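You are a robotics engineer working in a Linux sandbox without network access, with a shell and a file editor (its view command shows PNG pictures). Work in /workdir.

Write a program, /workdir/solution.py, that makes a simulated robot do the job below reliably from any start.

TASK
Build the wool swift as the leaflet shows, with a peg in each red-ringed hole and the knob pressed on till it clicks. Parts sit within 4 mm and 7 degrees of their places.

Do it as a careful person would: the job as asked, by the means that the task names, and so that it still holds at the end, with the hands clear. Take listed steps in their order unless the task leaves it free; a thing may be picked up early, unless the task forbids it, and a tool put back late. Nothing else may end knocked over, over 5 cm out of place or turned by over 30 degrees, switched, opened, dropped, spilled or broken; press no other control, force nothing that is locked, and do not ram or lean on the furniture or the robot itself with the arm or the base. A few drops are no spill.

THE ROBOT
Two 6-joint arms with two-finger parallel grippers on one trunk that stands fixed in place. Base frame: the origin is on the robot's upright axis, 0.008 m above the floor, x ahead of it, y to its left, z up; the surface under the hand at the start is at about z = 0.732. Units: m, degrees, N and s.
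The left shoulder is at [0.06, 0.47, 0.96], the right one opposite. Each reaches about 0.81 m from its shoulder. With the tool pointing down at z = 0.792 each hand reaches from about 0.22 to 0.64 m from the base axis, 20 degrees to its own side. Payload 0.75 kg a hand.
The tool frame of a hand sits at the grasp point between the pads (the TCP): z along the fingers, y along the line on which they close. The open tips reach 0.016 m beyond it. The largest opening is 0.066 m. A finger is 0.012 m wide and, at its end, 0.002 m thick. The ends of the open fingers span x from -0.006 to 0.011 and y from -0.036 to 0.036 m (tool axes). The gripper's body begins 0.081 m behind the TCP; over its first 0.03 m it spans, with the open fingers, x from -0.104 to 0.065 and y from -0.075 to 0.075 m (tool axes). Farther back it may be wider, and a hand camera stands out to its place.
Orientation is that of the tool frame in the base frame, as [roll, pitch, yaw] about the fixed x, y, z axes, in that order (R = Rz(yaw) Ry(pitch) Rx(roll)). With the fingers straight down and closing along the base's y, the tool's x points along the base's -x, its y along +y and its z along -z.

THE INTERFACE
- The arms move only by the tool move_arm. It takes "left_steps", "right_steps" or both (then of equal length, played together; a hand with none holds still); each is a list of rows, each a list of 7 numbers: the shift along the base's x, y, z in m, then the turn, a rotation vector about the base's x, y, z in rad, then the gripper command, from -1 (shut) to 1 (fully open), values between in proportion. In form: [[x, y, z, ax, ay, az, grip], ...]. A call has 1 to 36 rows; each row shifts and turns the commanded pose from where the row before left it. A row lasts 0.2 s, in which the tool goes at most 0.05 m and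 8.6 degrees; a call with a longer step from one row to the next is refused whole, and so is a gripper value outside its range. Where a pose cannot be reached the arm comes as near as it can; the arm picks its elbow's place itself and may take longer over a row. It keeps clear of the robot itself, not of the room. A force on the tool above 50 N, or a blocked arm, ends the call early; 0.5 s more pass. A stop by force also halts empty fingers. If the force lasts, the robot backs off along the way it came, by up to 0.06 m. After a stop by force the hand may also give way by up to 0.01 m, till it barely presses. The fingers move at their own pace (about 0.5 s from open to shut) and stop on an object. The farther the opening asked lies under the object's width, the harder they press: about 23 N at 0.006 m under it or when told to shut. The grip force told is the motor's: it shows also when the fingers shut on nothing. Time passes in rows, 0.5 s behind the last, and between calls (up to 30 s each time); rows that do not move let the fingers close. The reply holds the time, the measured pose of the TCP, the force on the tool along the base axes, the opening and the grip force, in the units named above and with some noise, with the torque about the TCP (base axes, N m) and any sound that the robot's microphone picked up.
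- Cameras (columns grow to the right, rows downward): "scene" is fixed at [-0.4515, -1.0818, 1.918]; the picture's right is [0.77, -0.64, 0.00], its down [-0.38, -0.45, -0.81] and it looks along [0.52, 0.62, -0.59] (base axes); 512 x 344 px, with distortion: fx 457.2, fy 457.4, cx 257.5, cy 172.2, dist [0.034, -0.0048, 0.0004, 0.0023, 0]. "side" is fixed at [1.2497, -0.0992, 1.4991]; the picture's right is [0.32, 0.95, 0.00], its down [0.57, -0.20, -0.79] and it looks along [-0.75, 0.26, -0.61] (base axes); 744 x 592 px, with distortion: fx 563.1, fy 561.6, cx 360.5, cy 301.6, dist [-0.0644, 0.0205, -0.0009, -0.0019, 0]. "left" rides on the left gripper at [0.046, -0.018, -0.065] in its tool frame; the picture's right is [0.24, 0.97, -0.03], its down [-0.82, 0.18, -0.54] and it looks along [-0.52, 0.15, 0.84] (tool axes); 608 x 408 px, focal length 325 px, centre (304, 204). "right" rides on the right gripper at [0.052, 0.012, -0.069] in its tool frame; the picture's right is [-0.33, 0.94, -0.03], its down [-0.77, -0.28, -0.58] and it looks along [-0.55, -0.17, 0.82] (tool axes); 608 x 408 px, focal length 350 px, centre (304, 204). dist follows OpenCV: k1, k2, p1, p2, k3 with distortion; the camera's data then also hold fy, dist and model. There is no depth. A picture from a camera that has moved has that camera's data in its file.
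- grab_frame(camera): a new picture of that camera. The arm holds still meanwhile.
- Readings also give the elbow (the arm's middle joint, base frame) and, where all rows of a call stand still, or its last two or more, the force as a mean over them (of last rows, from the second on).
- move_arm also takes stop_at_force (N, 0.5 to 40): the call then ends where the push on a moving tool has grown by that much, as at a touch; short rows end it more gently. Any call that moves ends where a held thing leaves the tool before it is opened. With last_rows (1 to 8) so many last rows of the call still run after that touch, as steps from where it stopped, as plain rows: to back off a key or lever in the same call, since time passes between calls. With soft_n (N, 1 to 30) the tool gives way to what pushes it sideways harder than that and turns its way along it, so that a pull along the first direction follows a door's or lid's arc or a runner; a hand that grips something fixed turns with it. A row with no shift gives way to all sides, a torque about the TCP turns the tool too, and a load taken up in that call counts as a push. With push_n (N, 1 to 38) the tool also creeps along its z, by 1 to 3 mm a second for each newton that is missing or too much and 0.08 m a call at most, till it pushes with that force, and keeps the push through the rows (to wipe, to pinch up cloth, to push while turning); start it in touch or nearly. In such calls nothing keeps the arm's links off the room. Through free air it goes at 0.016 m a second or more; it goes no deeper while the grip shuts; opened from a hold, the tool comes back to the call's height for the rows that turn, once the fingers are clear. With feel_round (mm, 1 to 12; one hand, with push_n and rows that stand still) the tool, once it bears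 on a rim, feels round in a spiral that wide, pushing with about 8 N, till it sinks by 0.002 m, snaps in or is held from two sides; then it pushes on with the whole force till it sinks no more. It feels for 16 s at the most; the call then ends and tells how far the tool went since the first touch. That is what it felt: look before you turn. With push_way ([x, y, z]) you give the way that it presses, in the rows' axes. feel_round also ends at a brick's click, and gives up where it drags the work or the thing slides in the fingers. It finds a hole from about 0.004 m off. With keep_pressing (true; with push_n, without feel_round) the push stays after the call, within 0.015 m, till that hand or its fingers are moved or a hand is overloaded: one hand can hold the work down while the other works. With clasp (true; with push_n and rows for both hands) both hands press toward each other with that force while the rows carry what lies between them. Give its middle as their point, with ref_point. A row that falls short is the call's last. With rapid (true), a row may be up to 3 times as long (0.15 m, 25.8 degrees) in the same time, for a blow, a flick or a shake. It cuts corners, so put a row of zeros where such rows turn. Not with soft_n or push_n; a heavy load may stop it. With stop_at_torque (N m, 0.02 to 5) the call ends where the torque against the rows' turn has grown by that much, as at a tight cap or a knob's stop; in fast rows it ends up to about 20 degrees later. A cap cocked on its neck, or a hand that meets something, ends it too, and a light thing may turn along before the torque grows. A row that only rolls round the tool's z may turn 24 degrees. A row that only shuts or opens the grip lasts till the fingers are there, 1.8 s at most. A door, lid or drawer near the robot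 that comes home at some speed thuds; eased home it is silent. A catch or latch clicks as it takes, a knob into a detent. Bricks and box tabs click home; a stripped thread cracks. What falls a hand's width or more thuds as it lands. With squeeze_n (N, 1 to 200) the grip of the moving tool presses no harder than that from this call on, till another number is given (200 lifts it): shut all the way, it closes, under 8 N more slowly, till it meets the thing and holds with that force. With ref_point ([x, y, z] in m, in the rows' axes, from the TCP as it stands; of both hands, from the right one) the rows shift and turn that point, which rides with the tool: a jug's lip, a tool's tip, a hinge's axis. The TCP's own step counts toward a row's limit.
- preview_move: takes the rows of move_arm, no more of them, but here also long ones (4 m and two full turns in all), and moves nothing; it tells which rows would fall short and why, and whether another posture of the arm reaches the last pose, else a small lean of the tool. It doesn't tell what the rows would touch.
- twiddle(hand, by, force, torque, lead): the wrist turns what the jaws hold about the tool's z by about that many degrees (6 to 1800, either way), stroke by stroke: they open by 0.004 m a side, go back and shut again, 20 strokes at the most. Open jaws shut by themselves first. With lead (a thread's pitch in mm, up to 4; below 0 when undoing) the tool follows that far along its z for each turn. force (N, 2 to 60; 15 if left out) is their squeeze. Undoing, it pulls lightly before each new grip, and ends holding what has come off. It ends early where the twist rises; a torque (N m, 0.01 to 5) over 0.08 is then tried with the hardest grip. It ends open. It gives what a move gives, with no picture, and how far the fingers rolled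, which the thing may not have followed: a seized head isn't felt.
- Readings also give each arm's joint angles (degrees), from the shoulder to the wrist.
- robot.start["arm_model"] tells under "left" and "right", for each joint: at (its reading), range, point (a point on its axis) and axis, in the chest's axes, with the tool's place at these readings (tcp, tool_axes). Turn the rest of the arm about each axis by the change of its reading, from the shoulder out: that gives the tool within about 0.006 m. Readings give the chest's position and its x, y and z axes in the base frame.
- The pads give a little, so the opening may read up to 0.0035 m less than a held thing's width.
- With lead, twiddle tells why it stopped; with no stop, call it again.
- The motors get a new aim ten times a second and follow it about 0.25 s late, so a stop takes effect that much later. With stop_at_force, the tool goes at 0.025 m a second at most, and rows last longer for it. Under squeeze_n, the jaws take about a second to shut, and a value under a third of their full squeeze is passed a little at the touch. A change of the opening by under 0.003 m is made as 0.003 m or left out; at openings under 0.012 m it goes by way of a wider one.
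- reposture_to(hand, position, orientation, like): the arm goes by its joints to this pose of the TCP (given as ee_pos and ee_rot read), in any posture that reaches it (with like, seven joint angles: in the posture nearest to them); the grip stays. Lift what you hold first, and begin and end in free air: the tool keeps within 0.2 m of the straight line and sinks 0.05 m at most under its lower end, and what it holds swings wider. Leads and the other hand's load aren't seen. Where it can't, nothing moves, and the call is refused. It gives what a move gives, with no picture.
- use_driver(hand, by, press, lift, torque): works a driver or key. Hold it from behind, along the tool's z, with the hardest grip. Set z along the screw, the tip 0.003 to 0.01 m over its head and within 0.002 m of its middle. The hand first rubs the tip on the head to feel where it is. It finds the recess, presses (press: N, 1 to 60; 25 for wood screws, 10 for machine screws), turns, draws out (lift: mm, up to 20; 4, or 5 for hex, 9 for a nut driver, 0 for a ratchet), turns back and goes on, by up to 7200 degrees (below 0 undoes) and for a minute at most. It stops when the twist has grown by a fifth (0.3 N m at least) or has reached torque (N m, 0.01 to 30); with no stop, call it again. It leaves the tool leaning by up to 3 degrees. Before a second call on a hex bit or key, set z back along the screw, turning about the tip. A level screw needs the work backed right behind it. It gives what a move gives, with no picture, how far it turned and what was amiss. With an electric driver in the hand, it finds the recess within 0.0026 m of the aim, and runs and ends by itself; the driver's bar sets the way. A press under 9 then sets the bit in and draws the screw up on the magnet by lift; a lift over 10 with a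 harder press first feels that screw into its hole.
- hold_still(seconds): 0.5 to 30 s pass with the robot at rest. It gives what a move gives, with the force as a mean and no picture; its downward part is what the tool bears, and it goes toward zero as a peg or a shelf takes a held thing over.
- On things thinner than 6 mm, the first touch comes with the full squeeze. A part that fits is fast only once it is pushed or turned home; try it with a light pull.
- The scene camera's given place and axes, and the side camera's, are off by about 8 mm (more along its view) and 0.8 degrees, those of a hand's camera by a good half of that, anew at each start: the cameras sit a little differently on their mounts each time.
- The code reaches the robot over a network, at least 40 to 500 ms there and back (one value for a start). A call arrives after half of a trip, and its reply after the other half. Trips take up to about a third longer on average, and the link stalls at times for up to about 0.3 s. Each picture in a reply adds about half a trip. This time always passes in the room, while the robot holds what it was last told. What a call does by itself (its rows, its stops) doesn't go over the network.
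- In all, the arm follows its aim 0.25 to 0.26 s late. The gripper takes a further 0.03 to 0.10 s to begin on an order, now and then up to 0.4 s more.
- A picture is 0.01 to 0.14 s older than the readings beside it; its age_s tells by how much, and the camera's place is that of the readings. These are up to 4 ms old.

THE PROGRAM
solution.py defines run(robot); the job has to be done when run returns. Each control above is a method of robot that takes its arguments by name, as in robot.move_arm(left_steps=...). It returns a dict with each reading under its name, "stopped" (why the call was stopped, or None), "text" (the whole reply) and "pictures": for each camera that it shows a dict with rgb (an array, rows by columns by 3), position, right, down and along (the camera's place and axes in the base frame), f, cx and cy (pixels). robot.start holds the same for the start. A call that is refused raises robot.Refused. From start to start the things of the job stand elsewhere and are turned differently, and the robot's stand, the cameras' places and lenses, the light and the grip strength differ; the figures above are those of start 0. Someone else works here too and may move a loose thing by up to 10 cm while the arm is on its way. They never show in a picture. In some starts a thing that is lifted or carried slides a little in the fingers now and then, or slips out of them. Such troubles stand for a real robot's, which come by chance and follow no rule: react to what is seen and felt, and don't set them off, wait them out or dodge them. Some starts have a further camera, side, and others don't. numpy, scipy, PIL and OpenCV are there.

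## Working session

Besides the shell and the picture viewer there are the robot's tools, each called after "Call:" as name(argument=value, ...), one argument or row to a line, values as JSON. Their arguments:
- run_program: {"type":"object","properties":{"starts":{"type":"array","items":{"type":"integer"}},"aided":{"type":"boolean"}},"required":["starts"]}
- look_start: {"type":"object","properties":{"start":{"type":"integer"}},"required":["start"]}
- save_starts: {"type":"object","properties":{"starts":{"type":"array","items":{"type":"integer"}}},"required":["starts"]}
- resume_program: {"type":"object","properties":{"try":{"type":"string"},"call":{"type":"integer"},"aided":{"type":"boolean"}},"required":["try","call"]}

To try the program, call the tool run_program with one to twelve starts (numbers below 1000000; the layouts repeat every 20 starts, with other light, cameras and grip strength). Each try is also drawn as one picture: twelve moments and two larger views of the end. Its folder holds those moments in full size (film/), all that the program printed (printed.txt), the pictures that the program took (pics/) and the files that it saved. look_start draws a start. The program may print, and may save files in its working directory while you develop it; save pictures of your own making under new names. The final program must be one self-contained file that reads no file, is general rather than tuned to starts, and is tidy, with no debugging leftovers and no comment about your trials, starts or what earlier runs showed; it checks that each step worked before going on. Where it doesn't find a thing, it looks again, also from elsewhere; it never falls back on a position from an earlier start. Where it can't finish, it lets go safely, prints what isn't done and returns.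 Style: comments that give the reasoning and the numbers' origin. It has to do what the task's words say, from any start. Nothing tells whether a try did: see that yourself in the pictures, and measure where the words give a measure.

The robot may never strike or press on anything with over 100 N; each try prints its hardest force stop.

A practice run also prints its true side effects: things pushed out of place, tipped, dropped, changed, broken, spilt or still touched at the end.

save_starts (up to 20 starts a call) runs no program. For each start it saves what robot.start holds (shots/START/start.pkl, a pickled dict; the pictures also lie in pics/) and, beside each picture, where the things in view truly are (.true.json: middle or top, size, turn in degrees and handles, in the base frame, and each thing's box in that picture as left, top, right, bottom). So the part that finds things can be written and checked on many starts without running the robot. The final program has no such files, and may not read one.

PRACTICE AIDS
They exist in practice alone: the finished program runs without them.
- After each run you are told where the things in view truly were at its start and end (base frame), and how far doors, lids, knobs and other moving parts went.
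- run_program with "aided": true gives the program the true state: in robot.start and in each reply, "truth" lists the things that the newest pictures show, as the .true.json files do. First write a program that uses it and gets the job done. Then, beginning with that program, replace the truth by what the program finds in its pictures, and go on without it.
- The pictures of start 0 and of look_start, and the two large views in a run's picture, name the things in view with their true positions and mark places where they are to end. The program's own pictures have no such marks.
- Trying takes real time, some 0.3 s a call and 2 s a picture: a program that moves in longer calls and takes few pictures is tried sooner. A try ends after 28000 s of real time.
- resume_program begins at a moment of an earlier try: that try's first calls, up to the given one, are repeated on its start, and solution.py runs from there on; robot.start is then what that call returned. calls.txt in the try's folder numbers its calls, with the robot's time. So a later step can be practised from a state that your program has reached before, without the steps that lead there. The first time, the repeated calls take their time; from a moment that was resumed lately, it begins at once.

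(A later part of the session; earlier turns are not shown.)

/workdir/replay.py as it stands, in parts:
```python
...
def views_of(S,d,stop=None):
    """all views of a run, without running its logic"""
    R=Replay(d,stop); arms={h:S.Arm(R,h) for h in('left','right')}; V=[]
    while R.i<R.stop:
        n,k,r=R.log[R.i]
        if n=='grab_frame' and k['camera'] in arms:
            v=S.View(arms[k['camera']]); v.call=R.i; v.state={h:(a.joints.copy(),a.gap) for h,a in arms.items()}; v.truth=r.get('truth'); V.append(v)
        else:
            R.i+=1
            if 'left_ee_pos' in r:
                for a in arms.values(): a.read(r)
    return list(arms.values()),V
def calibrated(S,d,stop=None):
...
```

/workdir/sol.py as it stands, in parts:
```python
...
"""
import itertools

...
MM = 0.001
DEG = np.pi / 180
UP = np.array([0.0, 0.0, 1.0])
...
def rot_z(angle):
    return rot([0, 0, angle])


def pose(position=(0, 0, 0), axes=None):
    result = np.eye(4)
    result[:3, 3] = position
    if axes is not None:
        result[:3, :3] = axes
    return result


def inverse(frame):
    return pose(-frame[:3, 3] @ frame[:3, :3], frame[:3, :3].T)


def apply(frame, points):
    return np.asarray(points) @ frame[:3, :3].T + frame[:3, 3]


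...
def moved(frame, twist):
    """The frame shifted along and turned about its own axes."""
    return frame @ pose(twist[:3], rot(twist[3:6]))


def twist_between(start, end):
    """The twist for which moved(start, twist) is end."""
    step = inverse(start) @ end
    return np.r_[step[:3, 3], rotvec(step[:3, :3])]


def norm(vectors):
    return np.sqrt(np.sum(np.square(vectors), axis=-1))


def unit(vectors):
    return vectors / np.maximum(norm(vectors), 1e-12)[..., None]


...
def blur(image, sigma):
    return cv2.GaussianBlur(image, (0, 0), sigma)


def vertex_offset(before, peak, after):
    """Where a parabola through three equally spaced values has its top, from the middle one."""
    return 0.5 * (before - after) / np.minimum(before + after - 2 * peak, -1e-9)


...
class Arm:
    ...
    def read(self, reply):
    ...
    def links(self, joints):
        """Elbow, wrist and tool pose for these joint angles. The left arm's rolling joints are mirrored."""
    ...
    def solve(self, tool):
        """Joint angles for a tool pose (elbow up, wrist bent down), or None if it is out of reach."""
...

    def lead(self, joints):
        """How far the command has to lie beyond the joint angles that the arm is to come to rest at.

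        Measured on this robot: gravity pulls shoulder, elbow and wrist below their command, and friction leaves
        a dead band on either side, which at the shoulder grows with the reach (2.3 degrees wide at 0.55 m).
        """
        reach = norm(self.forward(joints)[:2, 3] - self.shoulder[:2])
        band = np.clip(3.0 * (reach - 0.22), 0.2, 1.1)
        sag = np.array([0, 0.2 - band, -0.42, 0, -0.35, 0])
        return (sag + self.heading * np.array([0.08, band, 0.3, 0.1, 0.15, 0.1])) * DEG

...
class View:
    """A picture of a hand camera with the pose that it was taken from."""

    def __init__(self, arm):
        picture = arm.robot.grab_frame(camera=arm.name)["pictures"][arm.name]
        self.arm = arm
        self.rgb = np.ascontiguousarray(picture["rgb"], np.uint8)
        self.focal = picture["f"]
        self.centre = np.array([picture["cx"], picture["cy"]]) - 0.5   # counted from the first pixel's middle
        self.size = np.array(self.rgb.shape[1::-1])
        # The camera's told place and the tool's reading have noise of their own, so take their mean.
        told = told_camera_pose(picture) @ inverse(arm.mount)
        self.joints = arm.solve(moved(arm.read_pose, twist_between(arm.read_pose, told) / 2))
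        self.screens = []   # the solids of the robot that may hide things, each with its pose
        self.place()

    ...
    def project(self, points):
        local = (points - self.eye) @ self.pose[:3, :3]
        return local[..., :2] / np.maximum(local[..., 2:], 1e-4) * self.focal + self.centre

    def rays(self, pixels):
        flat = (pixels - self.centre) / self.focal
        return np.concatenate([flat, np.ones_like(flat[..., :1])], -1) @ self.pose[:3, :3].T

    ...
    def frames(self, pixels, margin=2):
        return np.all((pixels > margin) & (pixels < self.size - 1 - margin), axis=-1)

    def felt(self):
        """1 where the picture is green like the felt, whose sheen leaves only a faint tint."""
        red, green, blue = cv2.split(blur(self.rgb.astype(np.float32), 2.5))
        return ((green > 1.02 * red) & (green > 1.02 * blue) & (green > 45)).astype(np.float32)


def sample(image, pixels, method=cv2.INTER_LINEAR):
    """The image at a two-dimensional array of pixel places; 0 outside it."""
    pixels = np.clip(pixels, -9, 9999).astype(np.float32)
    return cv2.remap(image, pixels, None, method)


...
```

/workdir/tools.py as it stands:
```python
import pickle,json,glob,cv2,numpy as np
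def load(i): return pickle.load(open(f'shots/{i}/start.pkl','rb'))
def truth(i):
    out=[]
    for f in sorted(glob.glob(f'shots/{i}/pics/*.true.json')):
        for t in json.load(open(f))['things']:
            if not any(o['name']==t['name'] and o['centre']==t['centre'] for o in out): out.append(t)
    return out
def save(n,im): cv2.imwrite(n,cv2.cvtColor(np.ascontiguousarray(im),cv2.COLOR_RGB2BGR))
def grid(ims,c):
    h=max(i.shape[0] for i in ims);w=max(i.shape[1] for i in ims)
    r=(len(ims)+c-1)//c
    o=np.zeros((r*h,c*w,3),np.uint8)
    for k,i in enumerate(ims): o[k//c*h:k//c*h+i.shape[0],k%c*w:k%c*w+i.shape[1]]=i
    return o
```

View /workdir/v/a.png

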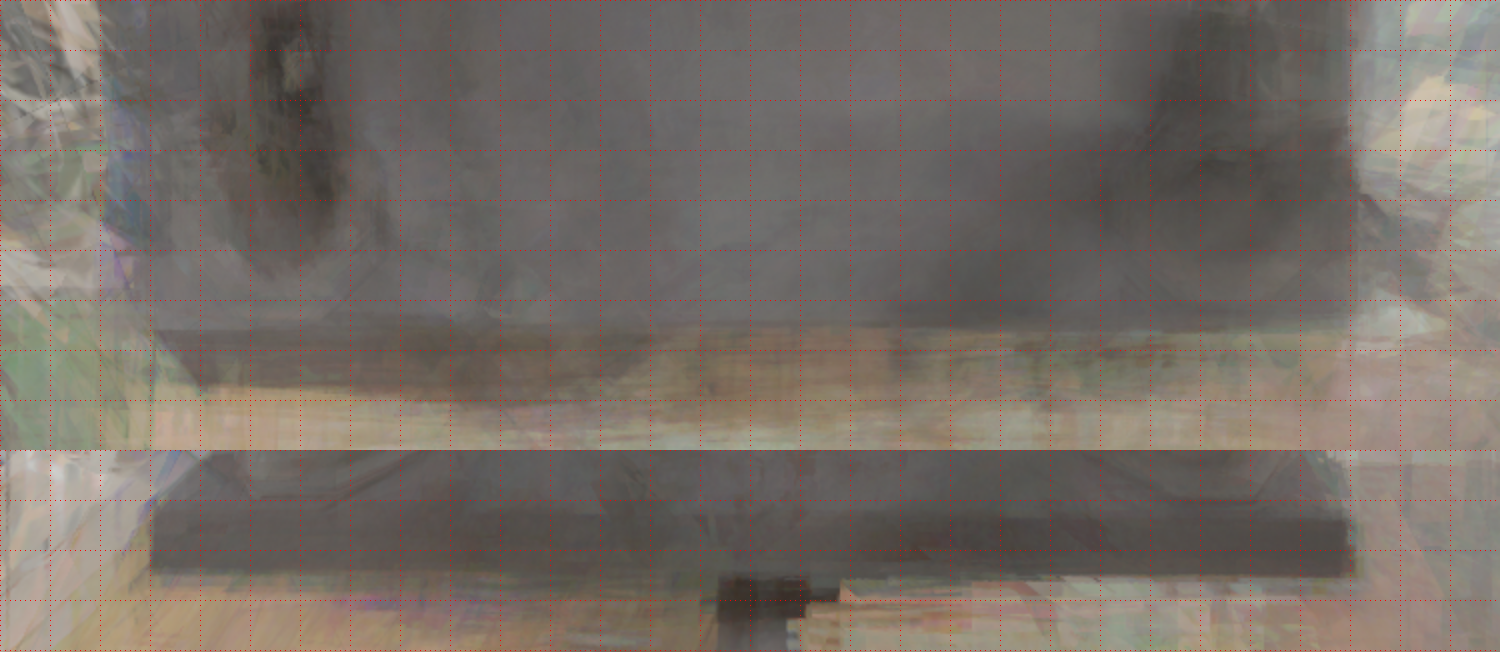

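```bash
cd /workdir && export OMP_NUM_THREADS=1
cat > src/10_shape.py <<'E'
# ---------------------------------------------------------------- shapes

class Shape:
    """A rigid thing: convex solids, which hide and obstruct, and short pieces of edge to seek in pictures.

    Solids are given by their corners and edges as (middle, span, normal of one face, normal of the other), in mm.
    """

    def __init__(self, solids, edges=(), scale=1.0, spacing=6):
        hulls = [ConvexHull(np.array(corners, float)) for corners in solids]
        size = scale * MM
        self.planes = [np.unique(hull.equations.round(5), axis=0) * [1, 1, 1, size] for hull in hulls]
        self.corners = np.concatenate([hull.points for hull in hulls]) * size
        self.low, self.high = self.corners.min(0), self.corners.max(0)
        self.middle = (self.low + self.high) / 2
        self.skin = np.concatenate([surface_points(hull, spacing) for hull in hulls]) * size
        self.edges = np.reshape(edges, (-1, 4, 3)) * np.array([size, size, 1, 1])[:, None]

    def outline(self, eye):
        """Middles and spans of the edges that show from here: silhouettes, and creases sharper than 40 degrees."""
        middles, spans, one, other = self.edges.transpose(1, 0, 2)
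        faces_one, faces_other = np.sum((eye - middles) * one, 1) > 0, np.sum((eye - middles) * other, 1) > 0
        sharp = np.sum(one * other, 1) < np.cos(40 * DEG)
        shows = (faces_one != faces_other) | (faces_one & sharp)
        return middles[shows], spans[shows]

    def hides(self, points, eye, margin):
        """For each point, whether a solid, grown by the margin, cuts the line from it to the eye."""
        hidden = np.zeros(len(points), bool)
        for planes in self.planes:
            near, far = (ends @ planes[:, :3].T + planes[:, 3] - margin for ends in (points, eye))
            cut = near / (near - far + 1e-12)
            enters, leaves = np.where(near > 0, cut, 0).max(1), np.where(far > 0, cut, 1).min(1)
            hidden |= (enters < leaves) & ~np.any((near > 0) & (far > 0), 1)
        return hidden

    def distance(self, points, enough):
        """How near the nearest point comes (below 0: inside); no more than is enough."""
        points = points[np.all((points > self.low - enough) & (points < self.high + enough), 1)]
        return min((points @ planes[:, :3].T + planes[:, 3]).max(1).min(initial=enough) for planes in self.planes)


def surface_points(hull, spacing):
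    points = [hull.points]
    for triangle in hull.points[hull.simplices]:
        count = int(1.5 * norm(triangle - np.roll(triangle, 1, 0)).max() / spacing) + 1
        i, j = np.triu_indices(count + 1)
        points.append(np.c_[i, j - i, count - j] @ triangle / count)
    points = np.concatenate(points)
    _, firsts = np.unique(np.round(points / spacing), axis=0, return_index=True)
    return points[np.union1d(firsts, hull.vertices)]


def box(low, high):
    return list(itertools.product(*zip(low, high)))


def straight_edge(start, end, one, other, piece=9):
    start, end = np.array(start, float), np.array(end, float)
    count = int(norm(end - start) / piece) + 1
    span = (end - start) / count
    return [(start + (k + 0.5) * span, span, one, other) for k in range(count)]


def box_edges(low, high, piece=9):
    edges = []
    for along, a, b in ((0, 1, 2), (1, 2, 0), (2, 0, 1)):
        for sign_a, sign_b in itertools.product((-1, 1), repeat=2):
            one, other = sign_a * np.eye(3)[a], sign_b * np.eye(3)[b]
            start = np.where(one + other > 0, high, low)
            edges += straight_edge(start, np.where(np.arange(3) == along, high, start), one, other, piece)
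    return edges


def spokes(count, phase=0.0):
    angles = (np.arange(count) + phase) * 2 * np.pi / count
    return np.c_[np.cos(angles), np.sin(angles), np.zeros(count)]


def rim_edge(middle, diameter, facing):
    """A hole's rim or a painted ring, on a face that looks up (1) or down (-1)."""
    return [(middle + out * diameter / 2, np.cross(UP, out) * diameter / 4, facing * UP, np.zeros(3))
            for out in spokes(10)]


def turned_shape(profile, scale, bore=0):
    """A part from the lathe, by its (radius, height) from the bottom up, with the bore that goes through it."""
    profile = np.array([(0, profile[0][1]), *profile, (0, profile[-1][1])], float)
    normals = unit(np.diff(profile, axis=0)) @ [[0, -1], [1, 0]]

    def at(flat, out):
        return flat[0] * out + flat[1] * UP

    edges = []
    for corner, below, above in zip(profile[1:], normals, normals[1:]):
        count = 12 + int(corner[0])
        for out in spokes(count):
            span = np.cross(UP, out) * 2 * np.pi * corner[0] / count
            edges.append((at(corner, out), span, at(below, out), at(above, out)))
    solids = []
    for start, end, normal in zip(profile, profile[1:], normals):
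        if end[1] > start[1]:
            solids.append([at(flat, out) for flat in (start, end) for out in spokes(12)])
        if end[1] > start[1] + 2:
            for before, out, after in zip(spokes(36, -0.5), spokes(36), spokes(36, 0.5)):
                edges += straight_edge(at(start, out), at(end, out), at(normal, before), at(normal, after), 6)
    if bore:
        edges += rim_edge(0 * UP, bore, -1) + rim_edge(profile[-1, 1] * UP, bore, 1)
    return Shape(solids, edges, scale)


def bar_shape(size, notch_up, scale, holes=(), rings=()):
    """A bar along x, lying on z = 0, with a half-lap notch a millimetre wider than itself and a hole in that."""
    length, width, height = size
    end, side, notch = length / 2, width / 2, width / 2 + 0.5
    web, mouth, facing = (0, height, 1) if notch_up else (height, 0, -1)
    halves = [((notch, -side, 0), (end, side, height)), ((-end, -side, 0), (-notch, side, height))]
    middle = (-notch, -side, min(web, height / 2)), (notch, side, max(web, height / 2))
    edges = [edge for part in (*halves, middle) for edge in box_edges(*part) if abs(abs(edge[0][0]) - notch) > 0.1]
    for x in (-notch, notch):
        wall = np.array([-np.sign(x), 0, 0])
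        lip = x * (1 + 0.7 / notch)   # the middle of its chamfer
        edges += straight_edge((lip, -side, mouth - 0.7 * facing), (lip, side, mouth - 0.7 * facing), facing * UP, wall)
        edges += straight_edge((x, -side, height / 2), (x, side, height / 2), facing * UP, wall)
        for y in (-side, side):
            edges += straight_edge((x, y, height / 2), (x, y, mouth), (0, np.sign(y), 0), wall, 12)
    edges += rim_edge(height / 2 * UP, CENTRE_HOLE, facing) + rim_edge(web * UP, CENTRE_HOLE, -facing)
    for x in holes:
        edges += rim_edge(np.array([x, 0, height - 0.6]), PEG_HOLE, 1)
    for x in rings:
        edges += rim_edge(np.array([x, 0, height]), RING, 1)
    return Shape([box(*part) for part in (*halves, middle)], edges, scale)


def board_shape(scale):
    """The felt board (z = 0 on the felt, y along it) with the pegs' rack and the spindle's block, which are fixed."""
    felt = np.r_[BOARD[:2] / 2 - BOARD_RIM, 0]
    stands = [((30, -365, 0), (138, -265, 12.5)), ((-92, -270, 0), (-60, -238, 22))]
    edges = [edge for edge in box_edges(-felt - UP, felt, 20) if edge[0][2] == 0]
    edges += [edge for stand in stands for edge in box_edges(*stand)]
    return Shape([box(*stand) for stand in stands], edges, scale)


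# The kit's sizes in mm, measured in the hand cameras' pictures. One scale for them all is found on the spot.
BOARD, BOARD_RIM = np.array([360.0, 880.0, 10.0]), 5
FOOT, ARM = (220, 36, 24), (335, 30, 20)
PEG_HOLES = (-150, -113, -76, 76, 113, 150)
CENTRE_HOLE, PEG_HOLE, RING = 11.8, 10.2, 21   # diameters as they show, within the holes' chamfers
SPINDLE = [(4.4, 0), (5, 1), (5, 57.5), (3.25, 57.5), (3.25, 67.5), (2.4, 69)]
BUSH = [(19, 0.5), (19, 15.5)]
KNOB = [(13.5, 0), (15, 2), (15, 16), (11.5, 21.5), (7, 24), (2, 25)]
PEG = [(3.7, 0), (4.35, 1), (4.35, 11.5), (7.8, 11.5), (7.6, 17), (6.4, 24), (6.4, 91), (9.3, 98), (8, 104), (3.5, 109)]

# The robot's own shapes. A finger's inner face is y = 0 at its tip; it tapers as its own camera shows. The hand's
# body is as described, but split into rails, bracket, cameras and wrist as the fixed cameras show them.
FINGER = Shape([box((-2, 0, 16.4), (8.3, 2.5, 16.4)) + box((-37, 8, -81), (28, 44, -81))])
HAND = Shape([box((-42, -77, -150), (42, 77, -80)), box((-118, -27, -160), (-42, 27, -84)),
              box((42, -45, -110), (68, 45, -62)), box((-38, -38, -238), (38, 38, -150))], spacing=14)
FOREARM_SHAPE = Shape([box((-35, -40, -30), (35, 40, 300))], spacing=30)
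PLATFORM = Shape([box((-180, -600, 773), (183, 600, 835))]
                 + [box((-10, y - 70, 835), (130, y + 70, 1000)) for y in (-470, 470)], spacing=200)


def skin_of(bodies):
    """Points all over some bodies; a body is a shape with its pose."""
    return np.concatenate([apply(frame, shape.skin) for shape, frame in bodies])


def clearance(points, bodies, enough):
    return min((shape.distance(apply(inverse(frame), points), enough) for shape, frame in bodies), default=enough)


def hidden_by(bodies, points, eye, margin):
    hidden = np.zeros(len(points), bool)
    for shape, frame in bodies:
        back = inverse(frame)
        hidden |= shape.hides(apply(back, points), apply(back, eye), margin)
    return hidden


E
cat > src/40_fit.py <<'E'
# ---------------------------------------------------------------- fitting a shape to the edges in pictures

SWEEP = 32   # an edge is sought this many steps to either side of where it is expected


class Fit:
    """The pose near a guess at which a shape's edges lie best on those in some views.

    The shape may shift along and turn about the axes of a pivot frame, and grow, by about the seven spreads.
    support is 0 where the edges agree only by chance and nears 1 where all are plain to see.
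    """

    def __init__(self, shape, guess, pivot, spread, views, others=()):
        self.shape, self.views, self.others = shape, views, others
        self.pivot, self.offset, self.spread = pivot, inverse(pivot) @ guess, np.array(spread)
        self.state, self.information = np.zeros(7), np.eye(7)
        self.support = 0.0
        for search in (True, False, False):
            if not self.measure():
                break
            if search:
                self.search()
            self.refine()
        self.pose = self.pose_at(self.state * (np.arange(7) < 6))
        self.growth = 1 + self.state[6] * self.spread[6]

    def pose_at(self, state):
        change = state * self.spread
        return moved(self.pivot, change) @ self.offset @ np.diag([1 + change[6]] * 3 + [1])

    def motion(self, points):
        """How points of the shape move with each number of the state."""
        now = apply(self.pose_at(self.state), points)
        return np.stack([apply(self.pose_at(self.state + d), points) - now for d in 0.01 * np.eye(7)]) / 0.01

    def doubt(self, point):
        """How uncertain the place of a point of the shape is left, in its worst direction."""
        motion = self.motion(point)
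        return np.sqrt(np.linalg.eigvalsh(motion.T @ np.linalg.solve(self.information, motion)).max())

    def measure(self):
        """Finds the likeliest edges across every visible piece of the outline."""
        frame, rigid = self.pose_at(self.state), self.pose_at(self.state * (np.arange(7) < 6))
        slopes, profiles = [], []
        for view in self.views:
            eye = apply(inverse(rigid), view.eye)
            middles, spans = self.shape.outline(eye)
            seen = view.shows(apply(frame, middles), self.others)
            seen[seen] = ~self.shape.hides(middles[seen] + unit(eye - middles[seen]) * 1.5 * MM, eye, -0.3 * MM)
            if not seen.any():
                continue
            points, spans = apply(frame, middles[seen]), spans[seen] @ frame[:3, :3].T
            pixels = view.project(points)
            along = view.project(points + spans / 2) - view.project(points - spans / 2)
            across = unit(along) @ [[0, 1], [-1, 0]]
            # A step is what a pixel's blur and a quarter of a millimetre's error in the shape come to.
            step = np.hypot(0.7, 0.25 * MM * view.focal / norm(points - view.eye))[:, None]
            slopes.append(np.sum((view.project(points + 0.01 * self.motion(middles[seen])) - pixels) * across, 2).T
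                          / 0.01 / step)
            lines = pixels[:, None] + np.arange(-SWEEP - 2, SWEEP + 3)[:, None] * (across * step)[:, None]
            profiles.append(np.mean([sample(view.tones, lines + k * along[:, None], border=cv2.BORDER_REPLICATE)
                                     for k in np.linspace(-0.45, 0.45, 7)], 0))
        if sum(map(len, slopes)) < 12:
            self.support = 0.0
            return False
        self.origin, self.slopes = self.state, np.concatenate(slopes)
        profiles = np.concatenate(profiles)
        contrast = norm(profiles[:, 2:] - profiles[:, :-2])
        before, here, after = contrast[:, :-2], contrast[:, 1:-1], contrast[:, 2:]
        # An edge counts by how far it stands out from the felt's speckle or whatever else the line crosses.
        clutter = 2 * np.median(here, 1, keepdims=True) + 6
        strength = here ** 2 / (here ** 2 + clutter ** 2) * ((here > before) & (here >= after))
        best = np.argsort(-strength, 1)[:, :8]
        self.strengths = np.take_along_axis(strength, best, 1)
        self.places = best - SWEEP + np.take_along_axis(np.clip(vertex_offset(before, here, after), -1, 1), best, 1)
        return True

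    def agreement(self, shifts, width):
        """How well each piece, shifted across by so many steps, lies on each of its edges."""
        return self.strengths * np.exp(-0.5 * ((self.places - shifts[..., None]) / width) ** 2)

    def search(self):
        """Tries a swarm of poses with a narrowing tolerance, since the nearest edge may be the wrong one."""
        random = np.random.default_rng(0)
        some = random.permutation(len(self.slopes))[:600]
        stiffness = self.slopes.T @ self.slopes / len(self.slopes)
        swarm = random.normal(size=(1200, 7)) * random.uniform(0.2, 1.2, (1200, 1))
        for width in (5, 3.5, 2.5, 1.8, 1.3, 1.0):
            table = self.agreement(np.arange(-SWEEP - 8, SWEEP + 8.1, 0.5)[:, None], width).max(2)
            rows = np.clip(np.rint(2 * (swarm @ self.slopes[some].T + SWEEP + 8)), 0, len(table) - 1).astype(int)
            score = table[rows, some].mean(1) - 0.004 * np.sum(swarm ** 2, 1)
            leaders = swarm[np.argsort(-score)[:40]]
            scatter = np.linalg.cholesky(np.linalg.inv(stiffness * (3 / width) ** 2 + 4 * np.eye(7)))
            swarm = np.r_[leaders, np.repeat(leaders, 15, 0) + random.normal(size=(600, 7)) @ scatter.T]
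        self.state = leaders[0]

    def refine(self):
        pieces = np.arange(len(self.slopes))
        for width in (2, 1.6, 1.3, 1.3, 1.3):
            shifts = self.slopes @ (self.state - self.origin)
            agreement = self.agreement(shifts, width)
            choice = agreement.argmax(1)
            weight = 0.3 * agreement[pieces, choice]   # neighbouring pieces err together, so each counts for less
            self.information = self.slopes.T @ (self.slopes * weight[:, None]) + np.eye(7)
            pull = self.slopes.T @ (weight * (self.places[pieces, choice] - shifts))
            self.state = self.state + np.linalg.solve(self.information, pull - self.state)
        chance = self.agreement(np.arange(-SWEEP, SWEEP, 2.0)[:, None], width).max(2).mean()
        self.support = (agreement.max(1).sum() - chance * len(pieces)) / (1 - chance) / (len(pieces) + 10)


E
python - <<'E'
import re
s=open('src/30_view.py').read()
s=s.replace('''    def __init__(self, arm):
        picture''','''    def __init__(self, arm, screens):
        picture''')
s=s.replace('''        self.screens = []   # the solids of the robot that may hide things, each with its pose
''','''        self.screens = screens   # the robot's bodies as they stood
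''')
s=s.replace('''    def felt(self):''','''    def shows(self, points, others=()):
        """Which points are in the picture and hidden neither by the robot nor by these other bodies."""
        seen = self.frames(self.project(points))
        for bodies, margin in ((self.screens, 2 * MM), (others, -0.6 * MM)):
            if seen.any():
                seen[seen] = ~hidden_by(bodies, points[seen], self.eye, margin)
        return seen

    @functools.cached_property
    def tones(self):
        """Brightness, red against green, yellow against blue. Hue tells things apart better than shading does."""
        mix = np.float32([[0.33, 0.33, 0.33], [1.5, -1.5, 0], [0.5, 0.5, -1]])
        return blur(self.rgb.astype(np.float32) @ mix.T, 0.8)

    def felt(self):''')
s=s.replace('''method=cv2.INTER_LINEAR):
    """The image at a two-dimensional array of pixel places; 0 outside it."""''','''method=cv2.INTER_LINEAR, border=cv2.BORDER_CONSTANT):
    """The image at a two-dimensional array of pixel places."""''').replace("cv2.remap(image, pixels, None, method)","cv2.remap(image, pixels, None, method, borderMode=border)")
open('src/30_view.py','w').write(s)
s=open('src/00_head.py').read().replace("import itertools","import functools\nimport itertools"); open('src/00_head.py','w').write(s)
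s=open('src/20_arm.py').read()
s=s.replace('''    def lead(self, joints):''','''    def bodies(self, joints=None, opening=None):
        """Both fingers, the hand and the forearm, as they stand or for other true joint angles and opening."""
        elbow, wrist, tool = self.links(self.joints + self.zero_error if joints is None else joints)
        finger = pose([0, (self.gap if opening is None else opening) / 2, 0])
        along = unit(wrist - elbow)
        across = unit(np.cross(UP, wrist - self.shoulder))
        return [(FINGER, tool @ finger), (FINGER, tool @ np.diag([1, -1, 1, 1]) @ finger), (HAND, tool),
                (FOREARM_SHAPE, pose(elbow, np.c_[np.cross(across, along), across, along]))]

    def lead(self, joints):''')
open('src/20_arm.py','w').write(s)
s=open('replay.py').read()
s=s.replace("v=S.View(arms[k['camera']]);","v=S.View(arms[k['camera']],[b for h,a in arms.items() for b in a.bodies()[:2 if h==k['camera'] else 4]]);")
open('replay.py','w').write(s)
E
cat >> tools.py <<'E'
def draw(S,v,bodies,k=2,im=None,col=(0,0,255)):
    if im is None: im=cv2.resize(v.rgb,None,fx=k,fy=k,interpolation=cv2.INTER_CUBIC)
    for sh,T in bodies:
        e=S.apply(S.inverse(T),v.eye); m,s=sh.outline(e); ok=v.shows(S.apply(T,m),[b for b in bodies if b[1] is not T])
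        ok&=~sh.hides(m+S.unit(e-m)*.0015,e,-.0003)
        a=(v.project(S.apply(T,m[ok]-s[ok]*.2))+.5)*k-.5; b=(v.project(S.apply(T,m[ok]+s[ok]*.2))+.5)*k-.5
        for p,q in zip(a,b): cv2.line(im,tuple((p*16).astype(int)),tuple((q*16).astype(int)),col,1,cv2.LINE_AA,4)
    return im
E
python build.py exp2.py; cat > f1.py <<'E'
import sol as S, numpy as np, cv2, sys, time
from replay import *
from tools import *
run=sys.argv[1]; arms,V,z=calibrated(S,run); V=V[:28]; T=truth(int(run.split('start')[1])%20)
b=[t for t in T if 'board' in t['name']][0]; s=b['size'][0]/.88; dz=z-b['foot_top_z'][0]-.01*s
SH={'swift foot':S.bar_shape(S.FOOT,1,s),'cross foot':S.bar_shape(S.FOOT,0,s),'steel spindle':S.turned_shape(S.SPINDLE,s),'nylon bush':S.turned_shape(S.BUSH,s,11.5),'red knob':S.turned_shape(S.KNOB,s),'skein peg':S.turned_shape(S.PEG,s),'green work board':S.board_shape(s)}
A=[S.bar_shape(S.ARM,k,s,S.PEG_HOLES,(-113,113)) for k in(1,0)]
B=[];N=[]
for t in T:
    sh=A.pop(0) if t['name']=='swift arm' else SH.get(t['name'])
    if sh is None: continue
    P=S.pose([*t['centre'][:2],t['foot_top_z'][0]+dz],S.rot_z(t['yaw']*S.DEG))
    if t is b: P=S.pose([*t['centre'][:2],z],S.rot_z((t['yaw']+90)*S.DEG))
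    B.append([sh,P]); N.append(t['name'])
for n,bd in zip(N,B):
    sh,P=bd; t0=time.time(); piv=S.pose(S.apply(P,sh.middle*('board' not in n)),P[:3,:3])
    f=S.Fit(sh,P,piv,[.005,.005,.002,.04,.02,.03,.01],V,[o for o in B if o is not bd]); bd[1]=f.pose
    d=S.twist_between(P,f.pose); print(f'{n:17}',(f.pose[:3,3]-P[:3,3])*1e3,d[3:]/S.DEG,'g %.4f sup %.2f n %d doubt %.2f t %.2f'%(f.growth,f.support,len(f.slopes),f.doubt(sh.middle)*1e3,time.time()-t0))
save('v/a.png',grid([draw(S,V[int(i)],B,1.5) for i in sys.argv[2:]],2))
E
python f1.py 006_start0 2 7 16 19
```

```text
swift foot        [-1.28  1.34  0.35] [-0.05  0.01  0.32] g 1.0016 sup 0.68 n 1373 doubt 0.11 t 0.38
cross foot        [-2.37  1.66  1.21] [-0.3  -0.1   0.49] g 0.9973 sup 0.73 n 989 doubt 0.11 t 0.27
steel spindle     [-0.97  1.1   0.27] [-0.13 -0.33 -0.03] g 0.9988 sup 0.38 n 277 doubt 0.39 t 0.11
nylon bush        [-1.09  1.21 -0.04] [-0.5  -0.64  0.  ] g 1.0019 sup 0.60 n 257 doubt 0.36 t 0.09
swift arm         [-2.53  1.29  1.38] [-0.3  -0.09  0.06] g 1.0001 sup 0.60 n 1229 doubt 0.14 t 0.28
swift arm         [-2.35  1.85  1.21] [-1.35 -0.02  0.01] g 0.9984 sup 0.58 n 1199 doubt 0.22 t 0.26
skein peg         [-1.24  1.67  1.79] [-0.04 -0.21  0.2 ] g 0.9937 sup 0.56 n 677 doubt 0.19 t 0.20
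skein peg         [-0.88  1.84  2.18] [ 0.2   0.19 -0.28] g 0.9941 sup 0.60 n 604 doubt 0.19 t 0.18
skein peg         [-0.9   0.94  1.82] [-0.04  0.03 -0.06] g 0.9986 sup 0.53 n 413 doubt 0.31 t 0.16
skein peg         [-0.6   1.93  2.05] [ 0.02 -0.13 -0.12] g 0.9950 sup 0.63 n 448 doubt 0.25 t 0.15
red knob          [-0.55  1.71  1.77] [ 0.04 -0.2  -0.02] g 0.9833 sup 0.59 n 411 doubt 0.30 t 0.15
green work board  [-5.18  4.98  0.16] [ 0.04 -0.23  0.26] g 1.0082 sup 0.49 n 1549 doubt 0.17 t 0.43
```

View /workdir/v/a.png

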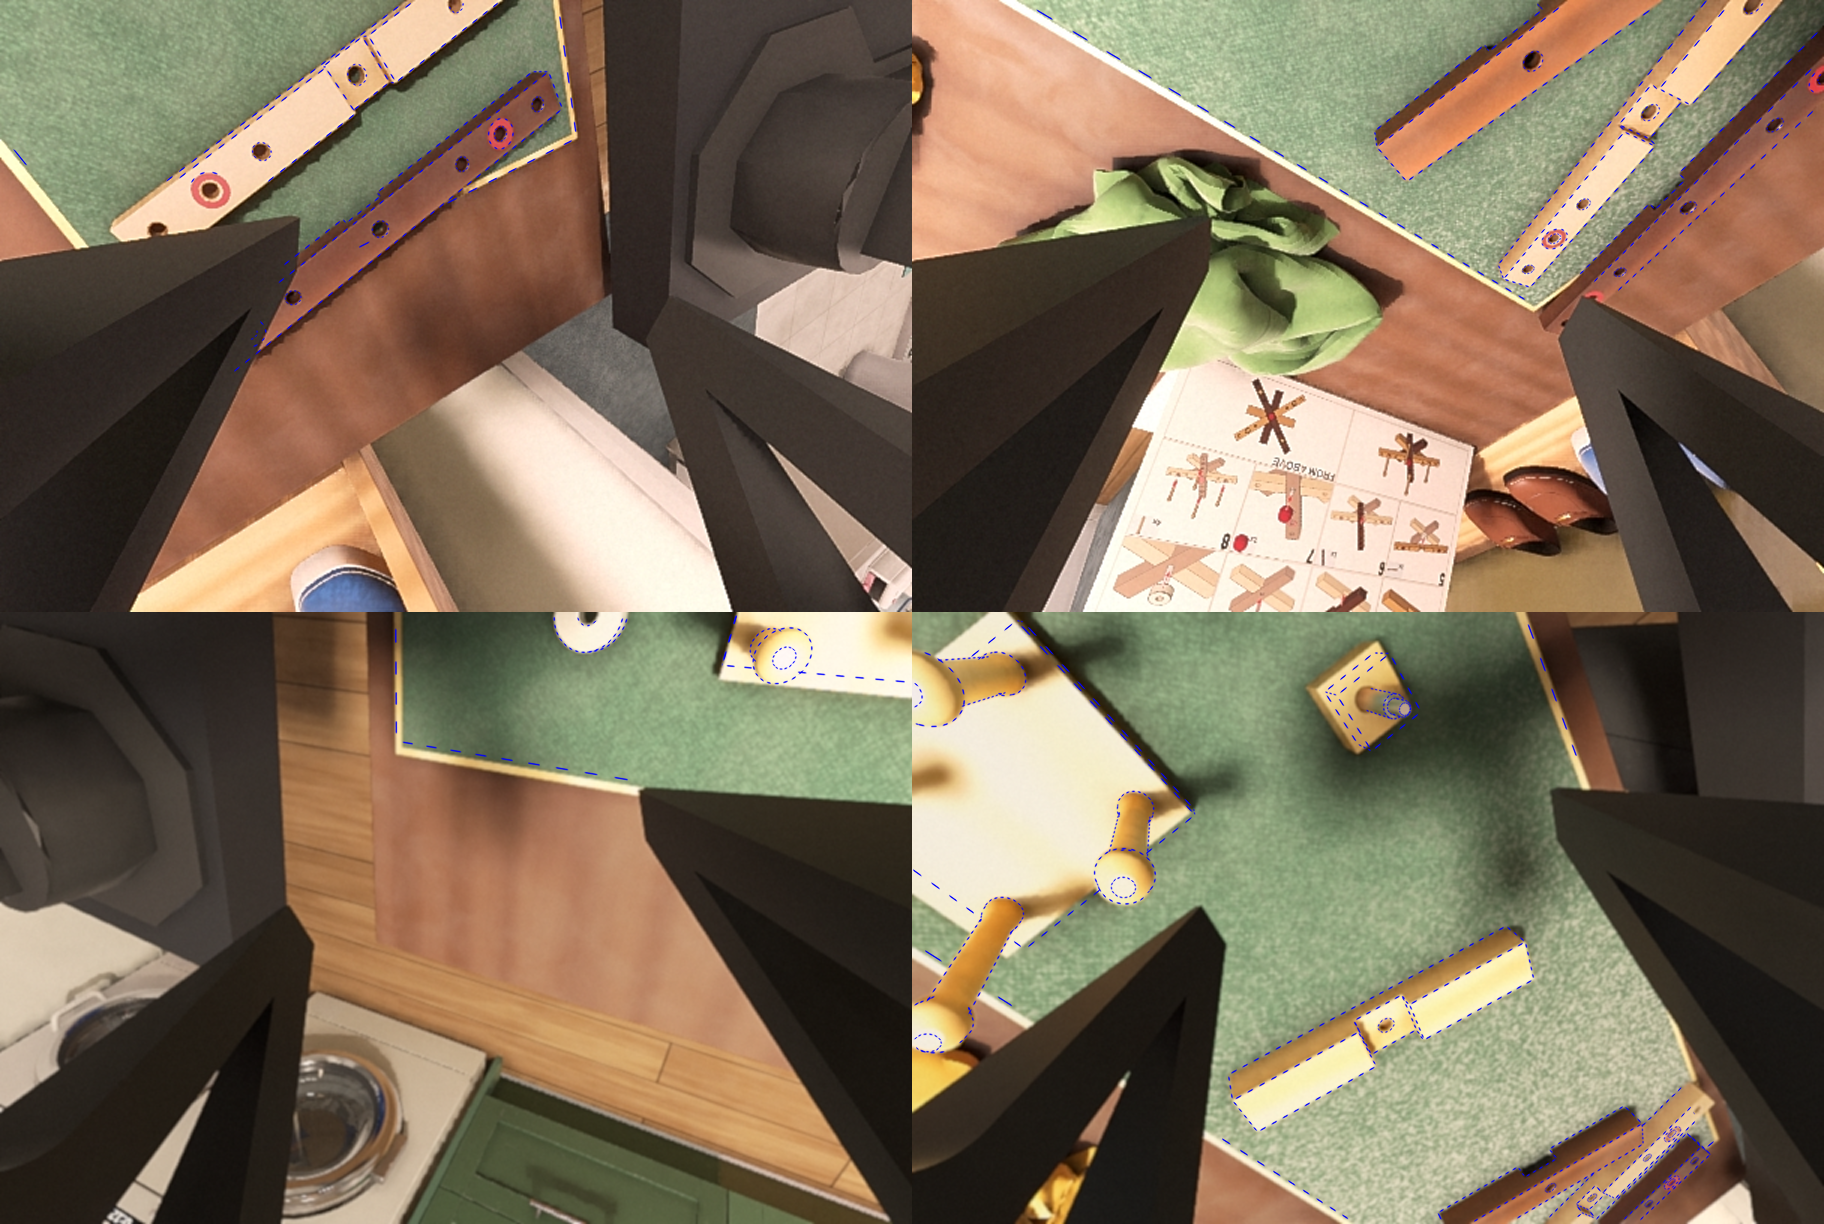

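```bash
cd /workdir && export OMP_NUM_THREADS=1 && cat > m4.py <<'E'
import sol as S, numpy as np, cv2, sys, time,warnings
warnings.simplefilter('ignore')
from replay import *
from tools import *
from scipy.signal import find_peaks
for run in('006_start0','005_start23','005_start25','005_start29','005_start37'):
    arms,V,z=calibrated(S,run); V=V[:28]; T=truth(int(run.split('start')[1])%20)
    b=[t for t in T if 'board' in t['name']][0]; s=b['size'][0]/.88
    P=S.pose([*b['centre'][:2],z],S.rot_z((b['yaw']+90)*S.DEG))
    def prof(ax,rng,oth,h,n=2):
        a=np.arange(*rng,.25); o=np.arange(*oth,1.); G=np.zeros((len(a),len(o),3)); G[...,ax]=a[:,None]; G[...,1-ax]=o; G[...,2]=h
        W=S.apply(P,G*s*1e-3); M=[]
        for v in V:
            if v.shows(W[::8,::4].reshape(-1,3)).all(): M.append(S.sample(v.tones,v.project(W)).mean(1))
        if not M: return None
        g=S.norm(np.gradient(np.median(M,0),axis=0)); k,_=find_peaks(g,distance=8); return np.sort(a[k[np.argsort(-g[k])[:n]]])
    print(run,round(s,3),'near',prof(0,(-190,-160),(-15,15),0),'far',prof(0,(160,190),(-15,15),0),'R',prof(1,(-450,-420),(-15,15),0),'L',prof(1,(420,450),(-15,15),0))
    print('    rack x',prof(0,(10,40),(-322,-308),12.5,1),prof(0,(130,160),(-322,-308),12.5,1),'y',prof(1,(-385,-355),(75,93),12.5,1),prof(1,(-275,-245),(75,93),12.5,1),'block x',prof(0,(-105,-48),(-267,-262),21),'y',prof(1,(-285,-225),(-89,-84),21))
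ims=[]
arms,V,z=calibrated(S,'006_start0')
for v in (V[2],V[19],V[29],V[50]):
    px=np.stack(np.meshgrid(np.arange(608),np.arange(408)),-1).reshape(-1,2)*1.
    m=S.hidden_by(v.screens,v.eye+v.rays(px)*.5,v.eye,0).reshape(408,608).astype(np.uint8)
    im=v.rgb.copy(); im[cv2.morphologyEx(m,cv2.MORPH_GRADIENT,np.ones((2,2)))>0]=(0,255,255); ims.append(im)
save('v/a.png',grid(ims,2))
E
python m4.py
```

```text
006_start0 0.958 near None far [172.75 176.5 ] R [-438.5 -432. ] L [445.5 448. ]
    rack x [26.25] [143.] y [-366.] [-261.75] block x [-93.75 -57.5 ] y [-273.25 -236.75]
005_start23 0.968 near [-178.5 -172.5] far [176.   179.75] R [-443.25 -437.25] L [430.5 436. ]
    rack x [27.75] [145.] y [-371.25] [-268.] block x [-92.25 -56.  ] y [-281.25 -239.5 ]
005_start25 0.947 near [-176.5  -170.25] far [177.75 181.75] R [-446.25 -440.75] L [428.5  433.75]
    rack x [26.25] [143.25] y [-375.5] [-271.25] block x [-93.25 -81.  ] y [-261.25 -242.75]
005_start29 0.95 near [-178.25 -172.25] far [176.5  179.75] R [-435.  -429.5] L [436.  441.5]
    rack x [29.5] [145.25] y [-363.5] [-259.] block x [-91.5 -54. ] y [-272.25 -235.  ]
005_start37 0.978 near None far [172.  177.5] R [-431.5  -428.25] L [436.75 443.25]
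    rack x [30.75] [146.75] y [-363.75] [-259.] block x [-92.   -52.75] y [-277.25 -235.75]
```

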